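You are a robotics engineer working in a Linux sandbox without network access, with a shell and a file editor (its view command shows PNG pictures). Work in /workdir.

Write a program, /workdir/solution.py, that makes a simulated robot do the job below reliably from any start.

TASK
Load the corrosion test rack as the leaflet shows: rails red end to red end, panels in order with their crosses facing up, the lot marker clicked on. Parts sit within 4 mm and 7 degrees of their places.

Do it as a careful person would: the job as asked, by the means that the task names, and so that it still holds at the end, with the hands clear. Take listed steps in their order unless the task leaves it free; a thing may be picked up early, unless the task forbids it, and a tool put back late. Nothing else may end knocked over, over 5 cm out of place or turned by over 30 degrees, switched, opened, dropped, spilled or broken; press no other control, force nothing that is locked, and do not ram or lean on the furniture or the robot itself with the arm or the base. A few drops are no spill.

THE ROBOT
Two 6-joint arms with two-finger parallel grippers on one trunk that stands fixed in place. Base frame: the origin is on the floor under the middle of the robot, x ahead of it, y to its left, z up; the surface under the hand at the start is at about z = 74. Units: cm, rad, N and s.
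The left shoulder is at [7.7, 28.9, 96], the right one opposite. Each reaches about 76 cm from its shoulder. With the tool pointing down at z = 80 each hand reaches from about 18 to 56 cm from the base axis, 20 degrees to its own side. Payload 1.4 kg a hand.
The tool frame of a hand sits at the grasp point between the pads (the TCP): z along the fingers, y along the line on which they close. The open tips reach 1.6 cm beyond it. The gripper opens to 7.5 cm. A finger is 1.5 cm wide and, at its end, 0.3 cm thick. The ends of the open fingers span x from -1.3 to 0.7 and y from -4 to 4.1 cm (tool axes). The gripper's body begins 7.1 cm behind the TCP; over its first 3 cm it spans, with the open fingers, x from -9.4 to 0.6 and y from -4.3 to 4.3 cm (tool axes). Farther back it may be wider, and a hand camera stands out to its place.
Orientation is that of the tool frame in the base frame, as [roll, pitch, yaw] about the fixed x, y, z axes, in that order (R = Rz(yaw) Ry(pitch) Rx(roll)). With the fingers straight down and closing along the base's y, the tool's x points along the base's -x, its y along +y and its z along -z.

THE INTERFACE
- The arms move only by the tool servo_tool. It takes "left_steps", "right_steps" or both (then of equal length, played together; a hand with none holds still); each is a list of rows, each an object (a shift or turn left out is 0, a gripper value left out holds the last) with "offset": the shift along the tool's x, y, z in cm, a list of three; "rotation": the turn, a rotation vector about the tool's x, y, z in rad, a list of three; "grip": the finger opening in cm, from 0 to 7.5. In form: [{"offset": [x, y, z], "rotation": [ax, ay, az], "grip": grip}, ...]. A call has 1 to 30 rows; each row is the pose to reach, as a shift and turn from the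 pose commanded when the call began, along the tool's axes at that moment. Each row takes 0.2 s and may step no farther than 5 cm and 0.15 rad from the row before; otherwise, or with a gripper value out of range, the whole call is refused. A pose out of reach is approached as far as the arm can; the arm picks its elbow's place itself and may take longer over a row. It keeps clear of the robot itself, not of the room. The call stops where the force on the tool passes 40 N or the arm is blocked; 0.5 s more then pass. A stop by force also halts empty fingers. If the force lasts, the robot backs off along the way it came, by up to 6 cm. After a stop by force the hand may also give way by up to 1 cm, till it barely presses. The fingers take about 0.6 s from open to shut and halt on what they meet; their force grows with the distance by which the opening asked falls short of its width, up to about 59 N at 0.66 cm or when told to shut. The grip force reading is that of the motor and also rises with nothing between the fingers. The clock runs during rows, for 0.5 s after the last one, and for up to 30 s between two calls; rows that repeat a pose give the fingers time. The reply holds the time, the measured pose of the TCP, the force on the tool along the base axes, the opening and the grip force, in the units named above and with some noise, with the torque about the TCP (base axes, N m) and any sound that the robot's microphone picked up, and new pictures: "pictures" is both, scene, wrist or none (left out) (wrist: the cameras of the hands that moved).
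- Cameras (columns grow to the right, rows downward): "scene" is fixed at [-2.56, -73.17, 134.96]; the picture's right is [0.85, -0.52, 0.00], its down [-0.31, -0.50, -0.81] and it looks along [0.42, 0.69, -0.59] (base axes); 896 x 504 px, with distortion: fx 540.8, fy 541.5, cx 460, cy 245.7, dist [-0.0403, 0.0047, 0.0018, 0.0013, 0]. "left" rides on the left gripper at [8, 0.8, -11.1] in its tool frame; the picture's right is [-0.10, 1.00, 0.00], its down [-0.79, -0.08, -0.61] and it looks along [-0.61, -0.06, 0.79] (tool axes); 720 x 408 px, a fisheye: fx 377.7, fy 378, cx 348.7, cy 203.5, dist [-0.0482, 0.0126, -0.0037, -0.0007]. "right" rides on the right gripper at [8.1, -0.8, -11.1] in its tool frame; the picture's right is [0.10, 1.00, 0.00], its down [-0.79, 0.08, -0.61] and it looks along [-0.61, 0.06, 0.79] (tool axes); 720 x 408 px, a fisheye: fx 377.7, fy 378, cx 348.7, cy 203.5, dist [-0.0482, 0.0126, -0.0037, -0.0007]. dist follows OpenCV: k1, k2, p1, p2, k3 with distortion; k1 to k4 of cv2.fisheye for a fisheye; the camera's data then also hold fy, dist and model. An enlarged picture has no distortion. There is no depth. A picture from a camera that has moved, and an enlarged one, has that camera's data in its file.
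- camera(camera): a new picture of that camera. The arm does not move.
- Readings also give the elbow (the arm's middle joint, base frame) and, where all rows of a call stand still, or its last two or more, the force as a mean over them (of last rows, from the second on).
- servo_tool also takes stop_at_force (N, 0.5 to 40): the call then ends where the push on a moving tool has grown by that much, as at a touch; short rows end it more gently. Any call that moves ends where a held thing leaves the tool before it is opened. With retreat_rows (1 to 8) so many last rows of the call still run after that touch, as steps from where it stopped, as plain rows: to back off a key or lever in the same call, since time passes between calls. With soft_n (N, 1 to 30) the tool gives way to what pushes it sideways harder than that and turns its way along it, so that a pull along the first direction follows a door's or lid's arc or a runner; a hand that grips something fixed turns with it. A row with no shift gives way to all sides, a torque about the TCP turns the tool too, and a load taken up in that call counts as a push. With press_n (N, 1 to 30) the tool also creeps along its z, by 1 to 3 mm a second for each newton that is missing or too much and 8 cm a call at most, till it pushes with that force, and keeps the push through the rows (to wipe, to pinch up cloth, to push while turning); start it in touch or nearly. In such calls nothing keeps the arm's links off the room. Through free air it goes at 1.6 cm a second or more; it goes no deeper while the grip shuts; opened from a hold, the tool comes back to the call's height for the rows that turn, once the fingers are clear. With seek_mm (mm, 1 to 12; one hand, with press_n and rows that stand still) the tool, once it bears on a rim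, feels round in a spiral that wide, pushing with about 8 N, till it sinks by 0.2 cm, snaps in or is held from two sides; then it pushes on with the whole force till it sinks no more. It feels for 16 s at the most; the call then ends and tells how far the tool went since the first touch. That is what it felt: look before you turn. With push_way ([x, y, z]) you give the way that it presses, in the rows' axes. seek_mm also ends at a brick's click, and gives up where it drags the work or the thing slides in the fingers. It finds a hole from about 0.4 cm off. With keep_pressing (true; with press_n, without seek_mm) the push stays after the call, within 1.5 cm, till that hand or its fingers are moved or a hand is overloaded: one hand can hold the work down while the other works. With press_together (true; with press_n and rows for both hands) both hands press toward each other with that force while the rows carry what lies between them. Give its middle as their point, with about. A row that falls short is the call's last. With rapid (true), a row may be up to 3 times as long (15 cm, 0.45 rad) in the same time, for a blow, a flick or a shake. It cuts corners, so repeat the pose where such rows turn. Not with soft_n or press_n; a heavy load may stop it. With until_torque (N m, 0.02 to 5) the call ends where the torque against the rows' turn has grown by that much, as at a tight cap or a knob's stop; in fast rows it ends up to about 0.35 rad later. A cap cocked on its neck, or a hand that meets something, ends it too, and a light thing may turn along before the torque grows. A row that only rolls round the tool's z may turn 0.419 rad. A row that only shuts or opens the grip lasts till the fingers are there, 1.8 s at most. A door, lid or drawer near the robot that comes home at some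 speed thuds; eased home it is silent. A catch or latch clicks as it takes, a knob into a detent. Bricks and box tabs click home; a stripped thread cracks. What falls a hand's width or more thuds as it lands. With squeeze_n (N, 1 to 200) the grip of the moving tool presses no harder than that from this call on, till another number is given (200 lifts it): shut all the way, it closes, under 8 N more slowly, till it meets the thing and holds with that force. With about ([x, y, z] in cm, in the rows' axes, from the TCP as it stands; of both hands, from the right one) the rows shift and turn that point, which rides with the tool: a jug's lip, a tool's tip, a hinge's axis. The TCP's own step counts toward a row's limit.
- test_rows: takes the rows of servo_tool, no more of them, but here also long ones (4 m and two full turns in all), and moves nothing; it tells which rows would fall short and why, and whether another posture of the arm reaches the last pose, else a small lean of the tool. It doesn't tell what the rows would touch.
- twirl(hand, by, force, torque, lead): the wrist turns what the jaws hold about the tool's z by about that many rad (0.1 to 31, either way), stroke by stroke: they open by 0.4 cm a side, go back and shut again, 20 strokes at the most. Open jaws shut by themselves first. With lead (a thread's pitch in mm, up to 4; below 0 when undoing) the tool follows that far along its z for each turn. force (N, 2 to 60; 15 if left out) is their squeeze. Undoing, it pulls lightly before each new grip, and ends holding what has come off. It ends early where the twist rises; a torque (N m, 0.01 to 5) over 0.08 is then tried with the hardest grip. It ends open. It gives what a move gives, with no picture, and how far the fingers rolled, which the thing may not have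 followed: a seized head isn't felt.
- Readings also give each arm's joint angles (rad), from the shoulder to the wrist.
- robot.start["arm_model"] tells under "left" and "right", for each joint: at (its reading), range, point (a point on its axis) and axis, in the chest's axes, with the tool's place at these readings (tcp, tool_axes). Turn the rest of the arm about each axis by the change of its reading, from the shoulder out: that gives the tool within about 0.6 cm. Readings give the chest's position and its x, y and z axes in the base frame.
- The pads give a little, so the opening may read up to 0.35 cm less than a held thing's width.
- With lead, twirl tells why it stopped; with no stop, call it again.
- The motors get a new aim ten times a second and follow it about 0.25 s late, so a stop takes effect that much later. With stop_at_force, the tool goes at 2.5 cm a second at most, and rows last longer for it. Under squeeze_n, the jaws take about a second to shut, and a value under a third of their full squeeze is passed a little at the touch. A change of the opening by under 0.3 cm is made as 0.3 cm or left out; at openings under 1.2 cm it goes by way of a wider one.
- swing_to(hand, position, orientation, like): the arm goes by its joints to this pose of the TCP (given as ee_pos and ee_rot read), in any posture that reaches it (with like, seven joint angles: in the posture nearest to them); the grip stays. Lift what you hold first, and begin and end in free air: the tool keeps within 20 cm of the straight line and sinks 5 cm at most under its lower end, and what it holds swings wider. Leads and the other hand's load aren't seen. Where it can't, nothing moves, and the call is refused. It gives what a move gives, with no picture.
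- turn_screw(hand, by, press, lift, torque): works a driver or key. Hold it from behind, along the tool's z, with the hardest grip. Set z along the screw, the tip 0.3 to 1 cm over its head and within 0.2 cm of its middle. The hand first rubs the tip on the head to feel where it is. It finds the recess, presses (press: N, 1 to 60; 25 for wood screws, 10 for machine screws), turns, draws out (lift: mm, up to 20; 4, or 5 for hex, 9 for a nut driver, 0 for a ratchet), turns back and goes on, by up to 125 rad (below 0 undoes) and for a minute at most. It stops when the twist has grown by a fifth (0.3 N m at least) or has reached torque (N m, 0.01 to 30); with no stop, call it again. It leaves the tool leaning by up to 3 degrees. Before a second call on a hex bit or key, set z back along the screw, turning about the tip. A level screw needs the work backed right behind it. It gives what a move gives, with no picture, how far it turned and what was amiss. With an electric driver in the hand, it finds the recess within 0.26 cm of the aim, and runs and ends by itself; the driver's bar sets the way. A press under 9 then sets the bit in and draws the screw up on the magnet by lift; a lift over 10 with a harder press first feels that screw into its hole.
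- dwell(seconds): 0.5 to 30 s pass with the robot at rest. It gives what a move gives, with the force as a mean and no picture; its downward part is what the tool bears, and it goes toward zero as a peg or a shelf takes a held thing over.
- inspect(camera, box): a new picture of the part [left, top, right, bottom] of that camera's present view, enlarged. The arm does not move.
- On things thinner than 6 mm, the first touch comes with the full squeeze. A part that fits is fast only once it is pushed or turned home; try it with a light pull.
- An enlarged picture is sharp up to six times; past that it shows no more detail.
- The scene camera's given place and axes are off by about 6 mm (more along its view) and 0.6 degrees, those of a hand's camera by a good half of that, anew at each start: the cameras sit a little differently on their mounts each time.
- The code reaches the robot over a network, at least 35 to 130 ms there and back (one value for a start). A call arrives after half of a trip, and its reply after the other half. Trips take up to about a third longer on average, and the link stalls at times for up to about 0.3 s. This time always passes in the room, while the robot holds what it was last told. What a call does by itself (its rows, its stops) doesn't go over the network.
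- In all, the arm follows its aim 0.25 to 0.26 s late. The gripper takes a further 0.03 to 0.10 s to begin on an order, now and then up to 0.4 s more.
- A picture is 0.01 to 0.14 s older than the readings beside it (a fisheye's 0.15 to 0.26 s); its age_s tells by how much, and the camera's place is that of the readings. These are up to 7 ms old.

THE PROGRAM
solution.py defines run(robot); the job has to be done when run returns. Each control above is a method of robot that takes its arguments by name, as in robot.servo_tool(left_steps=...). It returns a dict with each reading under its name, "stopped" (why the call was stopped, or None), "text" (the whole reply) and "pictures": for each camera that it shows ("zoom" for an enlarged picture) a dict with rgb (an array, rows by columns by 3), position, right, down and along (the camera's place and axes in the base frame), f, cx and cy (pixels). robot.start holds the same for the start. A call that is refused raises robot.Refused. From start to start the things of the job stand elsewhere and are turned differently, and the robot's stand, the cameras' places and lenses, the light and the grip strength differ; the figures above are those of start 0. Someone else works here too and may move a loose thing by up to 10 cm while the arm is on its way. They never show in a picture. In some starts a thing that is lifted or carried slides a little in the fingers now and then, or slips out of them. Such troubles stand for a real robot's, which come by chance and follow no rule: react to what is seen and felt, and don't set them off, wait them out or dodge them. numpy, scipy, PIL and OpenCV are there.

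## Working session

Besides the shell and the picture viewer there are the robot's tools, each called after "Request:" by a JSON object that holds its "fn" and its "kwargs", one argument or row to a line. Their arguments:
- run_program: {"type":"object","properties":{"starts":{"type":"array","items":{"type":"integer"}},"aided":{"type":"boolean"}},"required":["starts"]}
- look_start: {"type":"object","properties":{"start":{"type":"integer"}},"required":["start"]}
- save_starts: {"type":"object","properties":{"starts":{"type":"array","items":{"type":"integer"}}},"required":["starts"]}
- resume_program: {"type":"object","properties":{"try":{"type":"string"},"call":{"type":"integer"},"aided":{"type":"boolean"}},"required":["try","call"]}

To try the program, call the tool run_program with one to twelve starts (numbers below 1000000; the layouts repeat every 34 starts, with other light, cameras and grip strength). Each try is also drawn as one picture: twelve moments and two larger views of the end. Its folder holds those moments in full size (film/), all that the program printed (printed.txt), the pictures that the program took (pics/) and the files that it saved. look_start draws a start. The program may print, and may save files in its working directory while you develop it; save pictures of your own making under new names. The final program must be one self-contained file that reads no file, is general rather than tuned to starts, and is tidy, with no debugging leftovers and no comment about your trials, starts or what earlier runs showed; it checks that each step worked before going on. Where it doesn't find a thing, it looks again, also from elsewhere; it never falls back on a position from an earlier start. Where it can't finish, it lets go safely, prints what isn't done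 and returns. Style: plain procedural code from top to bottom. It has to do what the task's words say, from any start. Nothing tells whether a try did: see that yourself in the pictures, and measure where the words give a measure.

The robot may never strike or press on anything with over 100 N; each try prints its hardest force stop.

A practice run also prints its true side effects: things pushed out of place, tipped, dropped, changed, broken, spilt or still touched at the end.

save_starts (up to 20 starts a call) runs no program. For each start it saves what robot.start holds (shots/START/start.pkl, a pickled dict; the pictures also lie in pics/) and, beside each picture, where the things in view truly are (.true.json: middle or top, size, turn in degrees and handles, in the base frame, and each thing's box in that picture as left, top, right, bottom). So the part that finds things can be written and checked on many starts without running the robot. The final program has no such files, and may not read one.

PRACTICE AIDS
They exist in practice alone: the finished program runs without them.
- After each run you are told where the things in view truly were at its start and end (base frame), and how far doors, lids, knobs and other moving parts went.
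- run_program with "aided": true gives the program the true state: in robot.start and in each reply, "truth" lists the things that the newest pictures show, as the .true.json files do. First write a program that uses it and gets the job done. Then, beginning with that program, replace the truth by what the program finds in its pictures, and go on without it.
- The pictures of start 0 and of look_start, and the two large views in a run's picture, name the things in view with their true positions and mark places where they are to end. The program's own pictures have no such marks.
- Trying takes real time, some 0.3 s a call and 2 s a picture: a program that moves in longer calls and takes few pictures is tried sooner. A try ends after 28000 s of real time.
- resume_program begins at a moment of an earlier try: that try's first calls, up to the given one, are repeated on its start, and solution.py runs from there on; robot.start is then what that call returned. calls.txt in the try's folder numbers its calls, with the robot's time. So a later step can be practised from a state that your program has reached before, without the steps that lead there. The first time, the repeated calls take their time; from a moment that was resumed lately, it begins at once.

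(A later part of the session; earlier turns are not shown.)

```bash
cd /workdir; ./lg 023_start85 'STEP\|SETBACK\|THING marker' 120 | head -16; awk '/STEP copper/{f=1} f' runs/023_start85/log.txt | grep 'STEP\|SETBACK\|servo\|snap\|grip' | sed 's/cpu.*//; s/  */ /g' | cut -c1-170 | head -40 | tail -28; ./lg 023_start81 'STEP marker\|THING marker' 120
```

```text
  18.8 THING marker [ 28.6  -43.35  76.01] [ -0.62 -11.88 -27.12] False [0. 0.]
  18.8 STEP first rail pick right 2.71 0.8 [-0.26 -0.   -0.97  6.2   0.    2.64]
  62.8 STEP first rail place right 2.13 None 
 111.9 STEP second rail pick right 1.14 0.8 [ 0.    0.   -1.    6.01  0.    2.66]
 131.7 STEP second rail place right 0.34 None 
 179.9 SETBACK the second rail did not go in
 179.9 STEP second rail place right 0.35 None 
 223.0 STEP zinc pick right 0.51 0.3 [ 0.    0.5  -0.87  0.   -0.35  7.01]
 246.8 STEP zinc place right 0.19 None 
 277.9 STEP copper pick right 0.66 0.3 [ 0.    0.5  -0.87  0.   -0.35  7.01]
 297.6 STEP copper place right 0.18 None 
 319.2 SETBACK the left hand stopped on its way: None
 321.5 STEP copper place right 0.18 None 
 322.5 SETBACK the left hand stopped on its way: None
 322.5 STEP copper place right 0.18 None 
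 323.2 SETBACK the left hand stopped on its way: None
 292.9 servo right 1 F [-1.7 -2.6 -1.3] op 2.13 lag [ 0.02 -0.14 -0.16 -0.58 -0.27 0.34]
 294.9 grip right 0 None op 0.23 F [-4.4 -4.2 -0.4] 59.8
 297.6 servo right 10 F [-2.4 -3. -2.2] op 0.23 lag [ 0.02 -0.2 -0.22 -0.16 0.01 -0.05]
 297.6 snap 57 look right 
 297.6 STEP copper place right 0.18 None 
 304.0 servo right 26 F [ 1.8 1.5 -0.2] op 0.23 lag [-0.01 -0.19 -0.38 0.25 0.19 0.46]
 304.0 snap 58 look right 
 305.8 servo right 3 F [ 0.5 3.1 -0.8] op 0.23 lag [-0.11 -0.04 -0.24 0.11 0.21 0.29]
 305.8 snap 59 look right 
 312.9 servo left 28 F [ 0.4 -1. 1.4] op 7.49 lag [-0.28 -0.12 -0.09 -0.07 0.17 0.03]
 314.8 servo left 6 F [-0.9 1.6 -1. ] op 7.49 lag [-0.27 -0.08 -0.03 0.06 0.4 -0.14]
 314.8 snap 60 look left 
 314.8 snap 61 zoom left 
 318.4 servo left 28 F [-1.8 0.2 -0.6] op 7.49 lag [ 7.72 -35.54 -3.12 37.87 -48.9 -120.24] TEXT left hand out of reach, approached as far as the arm can: row 6 (row 6: t
 319.2 servo left 6 F [-0.7 0.7 -1. ] op 7.49 lag [ 13.25 -38.38 -3.92 46.78 -56.48 -136.68] TEXT left hand out of reach, approached as far as the arm can: row 1 (row 1: 
 319.2 SETBACK the left hand stopped on its way: None
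 321.5 servo right 6 F [ 0. -0.9 -2. ] op 0.23 lag [ 0.01 0.03 -0.14 0.01 0. 0.05]
 321.5 STEP copper place right 0.18 None 
 322.5 servo left 4 F [-0.4 0.7 1.9] op 7.49 lag [ 13.66 -38.69 -2.79 45.23 -54.52 -132.32] TEXT left hand out of reach, approached as far as the arm can: row 2 (row 2: t
 322.5 SETBACK the left hand stopped on its way: None
 322.5 STEP copper place right 0.18 None 
 323.2 servo left 4 F [-1.4 -0.2 0. ] op 7.49 lag [ 13.68 -38.66 -2.78 45.27 -54.45 -132.23] TEXT left hand out of reach, approached as far as the arm can: row 1 (row 1: 
 323.2 SETBACK the left hand stopped on its way: None
 323.2 STEP copper place right 0.18 None 
 324.0 servo left 4 F [-1. 0.1 0.5] op 7.49 lag [ 13.68 -38.66 -2.78 45.27 -54.45 -132.23] TEXT left hand out of reach, approached as far as the arm can: row 1 (row 1: th
 324.0 SETBACK the left hand stopped on its way: None
 324.0 STEP copper place right 0.18 None 
 324.8 servo left 4 F [-0.7 0.3 -0.1] op 7.49 lag [ 13.68 -38.66 -2.78 45.27 -54.45 -132.23] TEXT left hand out of reach, approached as far as the arm can: row 1 (row 1: 
  18.6 THING marker [ 23.01 -20.3   76.1 ] [ 41.03  83.06 -41.03] True [ 3.04 -2.  ]
  18.6 STEP marker pick right 0.76 1.8 [ 0.97  0.   -0.26 -1.07  0.    0.44]
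  59.5 STEP marker place right 0.23 None 
 666.6 STEP marker pick right 0.84 1.8 [ 0.88  0.   -0.47 -0.98  0.    0.67]
 700.2 STEP marker place right 0.26 None 
 776.7 THING marker [ 43.13 -24.91  79.9 ] [ 0.    0.   77.16] True [ 7.04 -4.  ]
```

View /workdir/runs/023_start85/film.png

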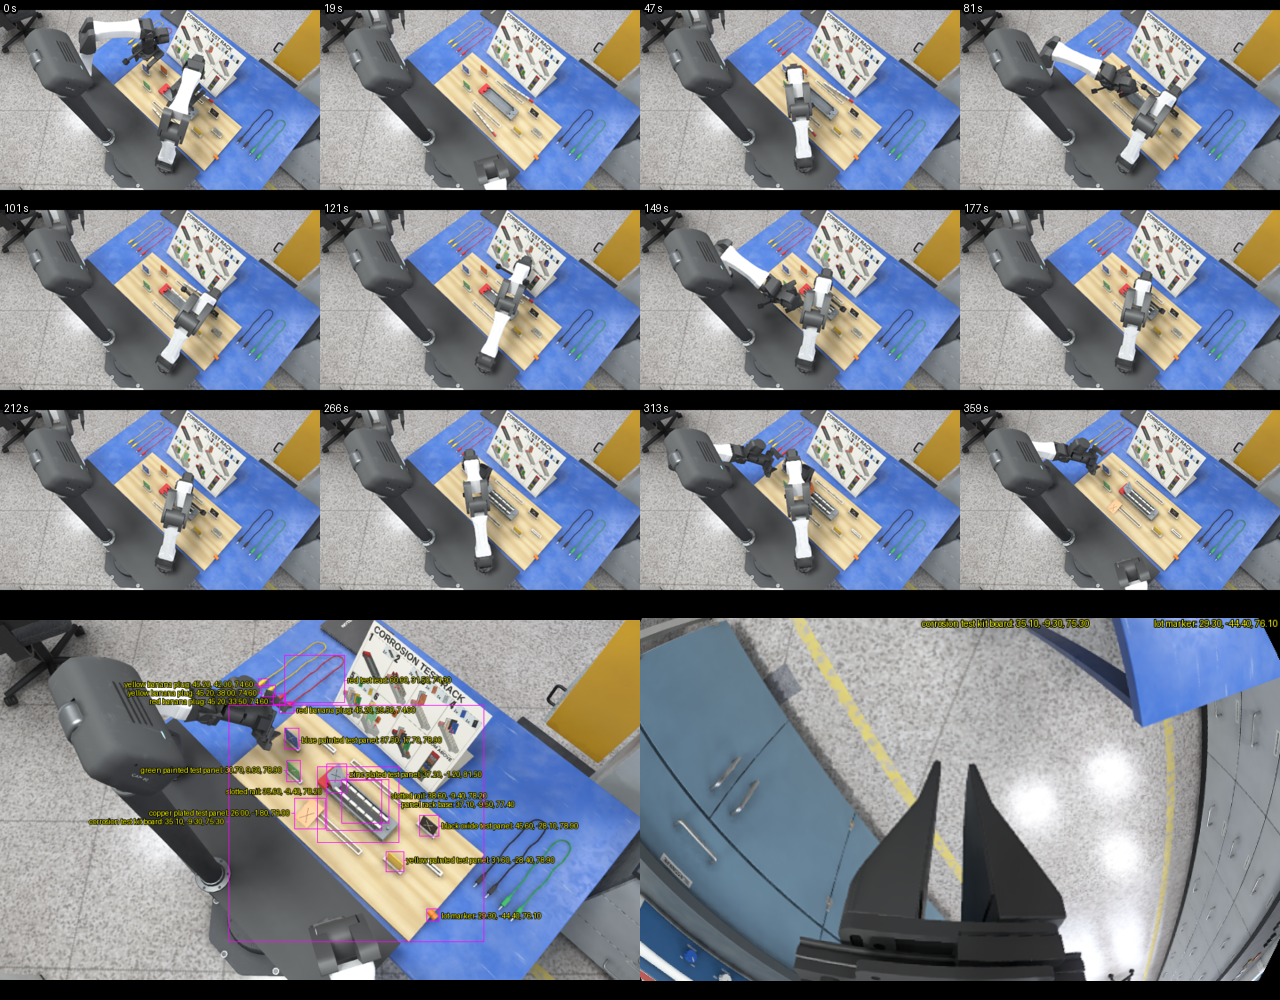

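```bash
cd /workdir; ls; wc -l src/*.py; grep -n "TEXT" runs/023_start85/log.txt | head -3 | cut -c1-900
```

```text
build.py
crop
dev
ev
lay.py
layouts.txt
lg
my
pics
runs
shots
sm
sn
solution.py
src
start0
    88 src/10_head.py
   119 src/20_shapes.py
   156 src/30_arm.py
   238 src/40_motion.py
   227 src/50_vision.py
   327 src/60_find.py
   289 src/70_plan.py
   254 src/75_look.py
   364 src/80_job.py
  2062 total
512: 318.4   servo left 28 F [-1.8  0.2 -0.6] op 7.49 lag [   7.72  -35.54   -3.12   37.87  -48.9  -120.24] TEXT left hand out of reach, approached as far as the arm can: row 6 (row 6: the arm would meet the other arm; short by 1.6 cm and 0.087 rad)
513: 319.2   servo left 6 F [-0.7  0.7 -1. ] op 7.49 lag [  13.25  -38.38   -3.92   46.78  -56.48 -136.68] TEXT left hand out of reach, approached as far as the arm can: row 1 (row 1: the arm would meet the other arm; short by 2.0 cm and 0.122 rad)
517: 322.5   servo left 4 F [-0.4  0.7  1.9] op 7.49 lag [  13.66  -38.69   -2.79   45.23  -54.52 -132.32] TEXT left hand out of reach, approached as far as the arm can: row 2 (row 2: the arm would meet the other arm; short by 1.5 cm and 0.105 rad)
```

```bash
cd /workdir; cat src/10_head.py src/30_arm.py src/40_motion.py
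```

```text
"""Loads the corrosion test rack: two rails, six panels and the lot marker.

The program keeps a 3-D model of the kit and fits its edges to the pictures. That tells where
the things lie, where a hand truly is and how a part sits in the fingers. Grasps and paths are
chosen against the same model. Lengths are in cm; a pose is a 4 x 4 matrix.
"""
import cv2
import numpy as np
from numpy.linalg import inv, norm
from scipy.optimize import linear_sum_assignment
from scipy.spatial import ConvexHull
from scipy.spatial.transform import Rotation

HANDS = ('left', 'right')
OTHER = {'left': 'right', 'right': 'left'}
PANELS = ('zinc', 'copper', 'black', 'blue', 'yellow', 'green')  # from the red end, as in the leaflet
RAILS = ('first rail', 'second rail')
ORDER = RAILS + PANELS + ('marker',)
TABLE_Z, BOARD_Z = 74.0, 75.2
X, Y, Z = np.eye(3)

STATE = {}   # the robot, the scene camera and other things that are learned as the job goes on
ARMS = {}    # for each hand: its readings, what it holds and how far the readings are off
THINGS = {}  # for each thing that has been found: its kind, its pose and the hand that holds it
CACHE = {}
RANDOM = np.random.default_rng(0)


# ---------------------------------------------------------------- poses

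def frame(shift=(0, 0, 0), turn=(0, 0, 0)):
    """A pose from a shift and a rotation vector; either may be a stack."""
    shift, turn = np.broadcast_arrays(np.asarray(shift, float), np.asarray(turn, float))
    pose = np.zeros(shift.shape[:-1] + (4, 4))
    pose[..., :3, :3] = Rotation.from_rotvec(turn.reshape(-1, 3).copy()).as_matrix().reshape(shift.shape + (3,))
    pose[..., :3, 3] = shift
    pose[..., 3, 3] = 1
    return pose


def from_axes(y, z, origin):
    pose = np.eye(4)
    pose[:3] = np.column_stack([np.cross(y, z), y, z, origin])
    return pose


def turn_of(pose):
    return Rotation.from_matrix(pose[..., :3, :3].reshape(-1, 3, 3)).as_rotvec().reshape(pose.shape[:-2] + (3,))


def apply(pose, points):
    return np.asarray(points, float) @ np.swapaxes(pose[..., :3, :3], -1, -2) + pose[..., None, :3, 3]


def shifted(pose, shift):
    return frame(shift) @ pose


def moved(pose, change):
    """The pose after a shift and a turn about its own origin, both in base axes."""
    new = frame(turn=change[..., 3:]) @ pose
    new[..., :3, 3] = pose[..., :3, 3] + change[..., :3]
    return new


def change_of(old, new):
    return np.concatenate([new[..., :3, 3] - old[..., :3, 3], turn_of(new @ inv(old))], -1)


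def apart(one, other):
    """The distance and the angle between two poses."""
    change = change_of(one, other)
    return norm(change[..., :3], axis=-1), norm(change[..., 3:], axis=-1)


def unit(vectors):
    return vectors / np.maximum(norm(vectors, axis=-1, keepdims=True), 1e-9)


def in_parts(work, stack, size=400):
    """Works through a long stack part by part, which takes little memory."""
    return np.concatenate([work(stack[first:first + size]) for first in range(0, len(stack), size)])


def cached(key, make):
    if key not in CACHE:
        CACHE[key] = make()
    return CACHE[key]


# ---------------------------------------------------------------- arm geometry and clearance

SIDE = {'left': 1.0, 'right': -1.0}
LOWEST = np.array([-2.583, -1.535, 0.035, -1.535, 0.035, -2.059])
HIGHEST = np.array([3.019, 2.059, 3.054, 1.535, 3.106, 2.059])
SHOULDER_OUT, UPPER_ARM, FOREARM, ELBOW_BEND, WRIST, TOOL_LENGTH, TOOL_OFFSET = 2.0, 26.4, 25.22, 0.2404, 7.39, 16.65, 4.4


def arm_axis(hand):
    return np.array([6.0, 30.0 * SIDE[hand], 96.0])


def in_plane(azimuth, angle):
    """The direction at an angle from upright, in the plane of an arm."""
    return np.stack([np.sin(angle) * np.cos(azimuth), np.sin(angle) * np.sin(azimuth), np.cos(angle)], -1)


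def forward(hand, joints):
    """The tool's pose, the places of shoulder, elbow, wrist and hub, and the axis of the hub."""
    q, side = np.moveaxis(np.asarray(joints, float), -1, 0), SIDE[hand]
    azimuth, pitch = -side * q[0], q[1] + q[2] + q[3]
    shoulder = arm_axis(hand) + SHOULDER_OUT * in_plane(azimuth, 0 * pitch + np.pi / 2)
    elbow = shoulder + UPPER_ARM * in_plane(azimuth, q[1])
    wrist = elbow + FOREARM * in_plane(azimuth, q[1] + q[2] - ELBOW_BEND)
    along, inward = in_plane(azimuth, pitch), in_plane(azimuth, pitch + np.pi / 2)
    across, hub = np.cross(along, inward), wrist + WRIST * along
    swing, roll = (side * (q[4] - np.pi / 2))[..., None], (-side * q[5])[..., None]
    z = np.cos(swing) * along + np.sin(swing) * across
    x = np.cos(roll) * inward + np.sin(roll) * np.cross(z, inward)
    pose = np.zeros(pitch.shape + (4, 4))
    pose[..., :3, :] = np.stack([x, np.cross(z, x), z, hub + TOOL_LENGTH * z + TOOL_OFFSET * x], -1)
    pose[..., 3, 3] = 1
    return pose, (shoulder, elbow, wrist, hub, inward)


def solve(hand, pose):
    """The joint angles for a tool pose, and the room left to the nearest limit (below 0: out of reach)."""
    side, x, z = SIDE[hand], pose[..., :3, 0], pose[..., :3, 2]
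    hub = pose[..., :3, 3] - TOOL_LENGTH * z - TOOL_OFFSET * x - arm_axis(hand)
    azimuth = np.arctan2(hub[..., 1], hub[..., 0])
    outward = in_plane(azimuth, 0 * azimuth + np.pi / 2)
    swing = np.arcsin(np.clip((z * np.cross(Z, outward)).sum(-1), -1, 1))
    pitch = np.arctan2((z * outward).sum(-1), z[..., 2]) % (2 * np.pi)
    out = np.hypot(hub[..., 0], hub[..., 1]) - SHOULDER_OUT - WRIST * np.sin(pitch)
    up = hub[..., 2] - WRIST * np.cos(pitch)
    span = np.hypot(out, up)
    bend = np.arccos(np.clip((span ** 2 - UPPER_ARM ** 2 - FOREARM ** 2) / (2 * UPPER_ARM * FOREARM), -1, 1))
    lift = np.arctan2(out, up) - np.arctan2(FOREARM * np.sin(bend), UPPER_ARM + FOREARM * np.cos(bend))
    inward = in_plane(azimuth, pitch + np.pi / 2)
    roll = np.arctan2((x * np.cross(z, inward)).sum(-1), (x * inward).sum(-1))
    elbow = bend + ELBOW_BEND
    joints = np.stack([-side * azimuth, lift, elbow, pitch - lift - elbow, np.pi / 2 + side * swing, -side * roll], -1)
    return joints, np.minimum(np.minimum(joints - LOWEST, HIGHEST - joints).min(-1), 0.1 * (UPPER_ARM + FOREARM - span))


def hand_balls(opening):
    """Balls (x, y, z, radius) that cover a hand, with more margin the farther they are from the tips."""
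    def make():
        balls, z, cuts = [], FINGER[0][0] - 0.17, np.array(FINGER[::-1]).T
        while z > -7:
            x0, x1, y0, y1 = (np.interp(z, cuts[0], row) for row in cuts[1:])
            r = (y1 - y0) / 2
            for x in np.linspace(x0 + r, x1 - r, min(4, int((x1 - x0) / (2 * r)) + 1)):
                balls += [(x, s * (opening / 2 + y0 + r), z, 1.1 * r + 0.02) for s in (-1, 1)]
            z -= max(2.2 * r, 0.5)
        balls += [(x, y, -8.4, 2.1) for x in np.linspace(-8, -0.8, 4) for y in np.linspace(-3.6, 3.6, 4)]
        balls += [(-8.6, y, -7, 1.6) for y in np.linspace(-3.6, 3.6, 6)]
        balls += [(-TOOL_OFFSET, 0, z, 3.7) for z in (-12, -15, -18)]
        return np.array(balls + [(8.8, 0, -12.1, 2.8), (5, 0, -12.8, 1.8), (1.5, 0, -13, 2)])
    return cached(('hand', round(opening, 1)), make)


def part_balls(kind, hold):
    """Balls that cover a part, in the frame that holds it."""
    if kind == 'rail':
        balls = [(x, 0, z, 0.45) for x in np.linspace(-9.6, 9.6, 13) for z in (0.4, 2.6)]
    elif kind == 'panel':
        balls = [(0, y, z, 0.25) for y in np.linspace(-2.35, 2.35, 4) for z in np.linspace(0.15, 7.35, 6)]
    elif kind == 'base':
        balls = [(x, y, z, 0.8) for x in np.linspace(-11.7, 11.7, 13) for y in (-2.5, 2.5) for z in (0.8, 2.6)]
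    else:
        balls = [(0, 0, z, 1.0) for z in (-0.5, 0.5)]
    balls = np.array(balls)
    return np.column_stack([apply(hold, balls[:, :3]), balls[:, 3]])


def arm_balls(hand, joints, balls):
    """The given balls of a hand and those of its arm, in the base frame."""
    tool, (shoulder, elbow, wrist, hub, inward) = forward(hand, joints)
    links = [(shoulder + (elbow - shoulder) * t, 6) for t in (0.5, 0.75, 1)]
    links += [(elbow + (wrist - elbow) * t, 5) for t in (0.25, 0.5, 0.75, 1)]
    links += [(hub - 5 * inward, 4.2), ((hub + wrist) / 2 - 4 * inward, 4.2)]
    centres = np.concatenate([apply(tool, balls[:, :3]), np.stack([centre for centre, _ in links], -2)], -2)
    return centres.astype(np.float32), np.concatenate([balls[:, 3], [r for _, r in links]]).astype(np.float32)


BOXES = {
    'board': [(-16, 16, -35, 35, -2, 0)] + [(x - 0.7, x + 0.7, y - 3.1, y + 3.1, 0, 1.42) for x, y in PANEL_HOLDERS]
    + [(x - 0.88, x + 0.88, -10.5, 10.5, 0, 0.72) for x in RAIL_HOLDERS],
    'base': [(-12.5, 12.5, -3.3, 3.3, 0, RACK_FLOOR), (11, 11.8, -0.4, 0.4, 0, 4.4),
             (-12.5, -9.2, -3.3, 3.3, 0, RACK_TOP), (9.2, 12.5, -3.3, 3.3, 0, RACK_TOP),
             (-12.5, 12.5, -3.3, -2.78, 0, RACK_TOP), (-12.5, 12.5, 2.78, 3.3, 0, RACK_TOP)],
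    'rail': [(-10, 10, -0.4, 0.4, 0, 3)],
    'panel': [(-0.15, 0.15, -2.5, 2.5, 0, 7.5)],
    'marker': [(-0.9, 0.9, -0.9, 0.9, -1.3, 1.3)],
}


def boxes_of(kind, pose):
    """Boxes that cover a thing, each as a pose and half sizes."""
    if kind == 'leaflet':
        return [(pose @ frame(turn=0.504 * Y) @ frame((5, 0, 15)), np.array([5.2, 21.5, 15.8]))]
    spans = np.array(BOXES[kind], float).reshape(-1, 3, 2)
    return [(pose @ frame(span.mean(1)), np.ptp(span, axis=1) / 2) for span in spans]


def obstacles(skip=()):
    boxes = [(frame((0, 0, TABLE_Z - 50)), np.array([200, 200, 50])),
             (frame((4.6, 0, 83)), np.array([12.8, 44, 3.6])), (frame((-5, 0, 130)), np.array([4, 4, 45]))]
    for name, thing in THINGS.items():
        if name not in skip and not thing['hand']:
            boxes += boxes_of(thing['kind'], thing['pose'])
    return boxes + STATE.get('last seen', [])


def box_gaps(centres, radii, boxes, far=4.0):
    """For each set of balls, the gap to the nearest box, up to a limit."""
    gaps = np.full(centres.shape[:-2], far)
    low, high = centres.reshape(-1, 3).min(0) - far - radii.max(), centres.reshape(-1, 3).max(0) + far + radii.max()
    for pose, half in boxes:
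        reach = np.abs(pose[:3, :3]) @ half
        if (pose[:3, 3] + reach > low).all() and (pose[:3, 3] - reach < high).all():
            pose = pose.astype(np.float32)
            out = np.abs((centres - pose[:3, 3]) @ pose[:3, :3]) - half.astype(np.float32)
            inside = np.minimum(np.maximum(np.maximum(out[..., 0], out[..., 1]), out[..., 2]), 0)
            np.maximum(out, 0, out=out)
            gaps = np.minimum(gaps, (np.sqrt(np.einsum('...i,...i', out, out)) + inside - radii).min(-1))
    return gaps


def arm_gaps(hand, joints, balls, boxes):
    """The gap between an arm and the boxes, or between its hand and its own shoulder if that is less."""
    centres, radii = arm_balls(hand, joints, balls)
    gaps = box_gaps(centres, radii, boxes)
    for own in (arm_axis(hand) - 5 * Z, arm_axis(hand) + Z, (centres[..., -9:-8, :] + arm_axis(hand)) / 2, centres[..., -9:-8, :]):
        gaps = np.minimum(gaps, (norm(centres[..., :-9, :] - np.float32(own), axis=-1) - radii[:-9]).min(-1) - 6)
    return gaps


def ball_gaps(one, other):
    """The gap between two sets of balls, each given as centres and radii; the first may be a stack."""
    a, b = one[0] - other[0][0], other[0] - other[0][0]
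    squares = (a * a).sum(-1)[..., None] + (b * b).sum(-1) - 2 * a @ b.T
    return ((np.sqrt(np.maximum(squares, 0)) - other[1]).min(-1) - one[1]).min(-1)


# ---------------------------------------------------------------- moving the arms
# The readings are some millimetres and degrees off the true pose. Every picture from a hand tells
# that error at one pose, and a linear model (joint offsets, sag, a skewed tool) carries it to others.

FIX_WEIGHTS = np.array([10, 10, 10, 250, 250, 250])


class Stuck(Exception):
    """A step that cannot be done as planned."""


def note(reply):
    for hand, arm in ARMS.items():
        if hand + '_ee_pos' in reply:
            arm['read'] = frame(reply[hand + '_ee_pos'], Rotation.from_euler('xyz', reply[hand + '_ee_rot']).as_rotvec())
            arm['opening'], arm['force'] = reply[hand + '_opening'], np.array(reply[hand + '_wrist_force'])
    STATE['clicked'] = STATE.get('clicked') or any(word in str(reply.get('heard')) for word in ('snap', 'click'))
    carry_along()
    return reply


def error_terms(hand, read):
    _, (shoulder, elbow, wrist, hub, inward) = forward(hand, solve(hand, read)[0])
    across, z = unit(np.cross(Z, shoulder - arm_axis(hand))), read[..., :3, 2]
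    axes = np.stack([0 * z + Z, across, across, across, inward, z], -2)
    points = np.stack([0 * z + arm_axis(hand), shoulder, elbow, wrist, hub, hub], -2)
    by_joint = np.swapaxes(np.concatenate([np.cross(axes, read[..., None, :3, 3] - points), axes], -1), -1, -2)
    torque = sum(np.cross(axes, place[..., None, :] - points)[..., 2] * mass * (np.arange(6) < last)
                 for place, mass, last in ((elbow, 0.5, 2), (wrist, 1.0, 3), (hub + 8 * z, 0.7, 5)))
    in_tool, in_room = np.zeros_like(by_joint), 0 * by_joint + np.diag([0.7, 0.7, 0.3, 0.004, 0.004, 0.01])
    in_tool[..., :3, :3], in_tool[..., 3:, 3:] = 0.1 * read[..., :3, :3], 0.03 * read[..., :3, :3]
    return np.concatenate([0.03 * by_joint, (by_joint * torque[..., None, :])[..., 1:5] / [3000, 2000, 400, 300], in_tool, in_room], -1)


def reading_error(hand, read):
    arm = ARMS[hand]
    distance, angle = apart(arm['fix'], read)
    return error_terms(hand, read) @ arm['model'] + arm['rest'] * np.exp(-(distance / 15) ** 2 - (angle / 0.6) ** 2)[..., None]


def reading_doubt(hand):
    """The covariance of the error that is still left in the hand's pose."""
    terms = error_terms(hand, ARMS[hand]['read'])
    return terms @ inv(ARMS[hand]['normal']) @ terms.T + np.diag(1.5 / FIX_WEIGHTS) ** 2


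def learn_error(hand, true, weight=1.0):
    arm = ARMS[hand]
    terms, error = error_terms(hand, arm['read']), change_of(arm['read'], true)
    distance, angle = apart(arm['fix'], arm['read'])
    weights = (FIX_WEIGHTS * weight * (0.3 if distance < 3 and angle < 0.1 else 1.0)) ** 2
    arm['normal'] += terms.T * weights @ terms
    arm['sum'] += terms.T * weights @ error
    arm['model'] = np.linalg.solve(arm['normal'], arm['sum'])
    arm['fix'], arm['rest'] = arm['read'], error - terms @ arm['model']
    carry_along()


def tool_pose(hand):
    return moved(ARMS[hand]['read'], reading_error(hand, ARMS[hand]['read']))


def reading_for(hand, true):
    read = true
    for _ in range(3 if true.ndim == 2 else 1):
        read = moved(true, -reading_error(hand, read))
    return read


def carry_along():
    for thing in THINGS.values():
        if thing['hand']:
            thing['pose'] = tool_pose(thing['hand']) @ thing['hold']
        elif thing['seated']:
            thing['pose'] = THINGS['base']['pose'] @ thing['seat'] if 'base' in THINGS else np.eye(4)


def load_of(hand):
    return next((name for name, thing in THINGS.items() if thing['hand'] == hand), None)


def middle_of(thing):
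    return apply(thing['pose'], [thing['shape']['points'].mean(0)])[0]


def lose(name, complaint='the %s is not where it was'):
    """Forgets a thing that is not where it should be; the search for it begins there."""
    lost = STATE['lost'] = THINGS.pop(name)
    group = [lost] + [thing for thing in THINGS.values() if thing['seated'] and name == 'base']
    STATE['last seen'] = [box for thing in group if not thing['hand'] for box in boxes_of(thing['kind'], thing['pose'])]
    carry_along()
    raise Stuck(complaint % name)


def is_empty(hand, width):
    return ARMS[hand]['opening'] < max(width - 0.45, 0.1)


def follow(hand, path, share=0.1, **options):
    """Plays a list of poses, given as readings, and keeps track of the pose that is commanded.

    The given share of the arm's lag at the end is made up for in the moves that follow."""
    arm, load = ARMS[hand], load_of(hand)
    for first in range(0, len(path), 28):
        part = np.array(path[first:first + 28])
        rows = [dict(offset=step[:3, 3].tolist(), rotation=turn_of(step).tolist()) for step in inv(arm['order']) @ part]
        reply = note(STATE['robot'].servo_tool(**{hand + '_steps': rows + rows[-1:]}, **options))
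        log('  servo', hand, len(rows), 'F', arm['force'], 'op', arm['opening'], 'lag', change_of(part[-1], arm['read']) * [1, 1, 1, 57, 57, 57], reply=reply)  #DBG
        if reply['stopped']:
            passed = np.array([pose for a, b in zip([arm['order'], *part], part) for pose in line(a, b, 0.05)])
            distances, angles = apart(passed, arm['read'])
            nearest = (distances + 10 * angles).argmin()
            arm['order'] = passed[nearest] if distances[nearest] < 0.6 and angles[nearest] < 0.03 else arm['read']
        else:
            arm['order'] = moved(part[-1], share * (first + 28 >= len(path)) * change_of(part[-1], arm['read']))
        if load and is_empty(hand, THINGS[load]['width']):
            lose(load)
        if reply['stopped']:
            break
    return reply


def line(start, goal, step=1.5):
    change = change_of(start, goal)
    count = int(max(1, np.ceil(norm(change[:3]) / step), np.ceil(norm(change[3:]) / min(0.08, step / 10))))
    return [moved(start, change * (k + 1) / count) for k in range(count)]


def move_line(hand, goal, step=1.5, **options):
    return follow(hand, line(ARMS[hand]['order'], reading_for(hand, goal), step), **options)


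def feel_along(hand, goals, slack=0.45):
    """Goes through poses in short steps; gives up, and says so, where something holds the tool back."""
    for start, goal in zip([tool_pose(hand), *goals], goals):
        for pose in line(start, goal, 0.6):
            stopped = move_line(hand, pose, 0.25, share=0, stop_at_force=35)['stopped']
            if stopped or apart(tool_pose(hand), pose)[0] > slack:
                return False
    return True


def set_grip(hand, opening, rows=2, **options):
    steps = [dict(grip=float(np.clip(opening, 0, 7.5)))] * rows
    reply = note(STATE['robot'].servo_tool(**{hand + '_steps': steps}, **options))
    log('grip', hand, opening, reply['stopped'], 'op', ARMS[hand]['opening'], 'F', ARMS[hand]['force'], reply[hand + '_gripper_force'], reply=reply)  #DBG
    return reply


def carried_balls(hand):
    name, balls = load_of(hand), hand_balls(ARMS[hand]['opening'])
    return np.vstack([balls, part_balls(THINGS[name]['kind'], THINGS[name]['hold'])]) if name else balls


def free_space(hand, joints):
    """The gap between an arm, with its load, and all else, for a stack of joint angles."""
    other = OTHER[hand]
    own = arm_balls(hand, joints, carried_balls(hand))
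    others = arm_balls(other, solve(other, tool_pose(other))[0], carried_balls(other))
    gaps = arm_gaps(hand, joints, carried_balls(hand), obstacles())
    near = (norm(own[0] - others[0][0], axis=-1).min(-1) < 30) | (ball_gaps(own, (others[0][-9:], others[1][-9:])) < 5)
    if near.any():
        gaps[near] = np.minimum(gaps[near], ball_gaps((own[0][near], own[1]), others))
    hub = forward(hand, joints)[1][3] - arm_axis(hand)
    return np.minimum(gaps, (hub * in_plane(-SIDE[hand] * joints[..., 0], 0 * joints[..., 0] + np.pi / 2)).sum(-1) - 10)


def between(hand, here, there, spacing):
    """Joint angles on the line from here to there, so close that no part of the hand moves farther than the spacing."""
    poses = forward(hand, np.linspace(here, there, 9))[0]
    distances, angles = apart(poses[:-1], poses[1:])
    return np.linspace(here, there, 2 + int(8.4 * np.maximum(distances, 27 * angles).max() / spacing))[1:]


def route(hand, start, goal):
    """Joint angles to pass through on a clear way from start to goal, or None. Where need be it rises at both ends."""
    ends = np.array([start, goal])
    end_gaps, end_poses = free_space(hand, ends), forward(hand, ends)[0]
    if end_gaps[1] < -0.5:
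        return None

    def clear(joints, margin):
        distances = norm(forward(hand, joints)[0][..., None, :3, 3] - end_poses[:, :3, 3], axis=-1)
        return (free_space(hand, joints) >= np.minimum((end_gaps - 0.25 + 0.1 * distances).min(-1), margin)).all(-1)

    if clear(between(hand, start, goal, 1.2), 3.5):
        return ends
    for noise, margin in ((0.03, 3.5), (0.15, 3.5), (0.3, 3.5), (0.15, 2), (0.3, 2), (0.5, 2), (0.5, 2), (0.7, 2), (0.3, 1.2), (0.5, 1.2)):
        lifts = RANDOM.uniform(0, 10, (40, 2, 1)) * (Z + RANDOM.normal(size=(40, 2, 3)) * noise)
        lifted, room = solve(hand, shifted(end_poses, lifts))
        lifted = np.where(room[..., None] > 0.03, lifted, ends)
        vias = lifted[:, :1] + np.diff(lifted, axis=1) * np.sort(RANDOM.uniform(0, 1, (40, 2, 1)), 1)
        vias += noise * ((RANDOM.normal(size=(40, 1, 6)) + 0.4 * RANDOM.normal(size=(40, 2, 6))) * [0.5, 1, 1, 1, 0.7, 0.7] - [0, 0.7, 0, 0, 0, 0])
        vias = np.clip(vias, LOWEST + [0.1, 0.1, 0.4, 0.1, 0.3, 0.1], HIGHEST - 0.1)
        ways = np.concatenate([np.tile(start, (40, 1, 1)), lifted[:, :1], vias, lifted[:, 1:], np.tile(goal, (40, 1, 1))], 1)
        ways = ways[clear(np.linspace(ways[:, :-1], ways[:, 1:], 5, False, axis=2).reshape(40, -1, 6), margin)]
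        for way in ways[np.argsort(norm(np.diff(ways, axis=1), axis=-1).sum(1))][:8]:
            if clear(np.vstack([between(hand, here, there, 1.2) for here, there in zip(way, way[1:])]), margin):
                return way
    return None


def try_travel(hand, goal):
    """Takes the tool to a pose through free air, and tells whether there was a way."""
    start, end = solve(hand, np.array([tool_pose(hand), goal]))[0]
    ends, room = solve(hand, np.array([ARMS[hand]['order'], reading_for(hand, goal)]))
    corners = route(hand, start, end) if room[1] > -0.02 else None
    if corners is None:
        return False
    corners = corners + np.linspace(ends[0] - start, ends[1] - end, len(corners))
    corners[1:] = np.clip(corners[1:], LOWEST + [0.02, 0.02, 0.3, 0.02, 0.02, 0.02], HIGHEST - 0.02)
    path = []
    for here, there in zip(corners, corners[1:]):
        path += list(forward(hand, np.vstack([between(hand, here, there, 3.5), there]))[0])
    reply = follow(hand, path)
    if apart(ARMS[hand]['read'], path[-1])[0] > 2.5:
        raise Stuck('the %s hand stopped on its way: %s' % (hand, reply['stopped']))
    return True


def make_room(hand):
    """Moves a hand that is near the other a short way off, to where it is clear of everything."""
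    here, other = tool_pose(hand), tool_pose(OTHER[hand])
    goals = moved(np.tile(here, (300, 1, 1)), RANDOM.normal(size=(300, 6)) * (6, 6, 4, 0.12, 0.12, 0.12))
    joints, room = solve(hand, goals)
    goals = goals[(room > 0.1) & (free_space(hand, joints) > 3.5)]
    if apart(here, other)[0] < 35 and len(goals):
        gains = apart(goals, other)[0] - 0.5 * apart(goals, here)[0]
        any(try_travel(hand, goal) for goal in goals[np.argsort(-gains)[:3]])


def travel(hand, goal):
    if not try_travel(hand, goal):
        make_room(OTHER[hand])
        make_room(hand)
        raise Stuck('no clear way for the %s hand' % hand)
```

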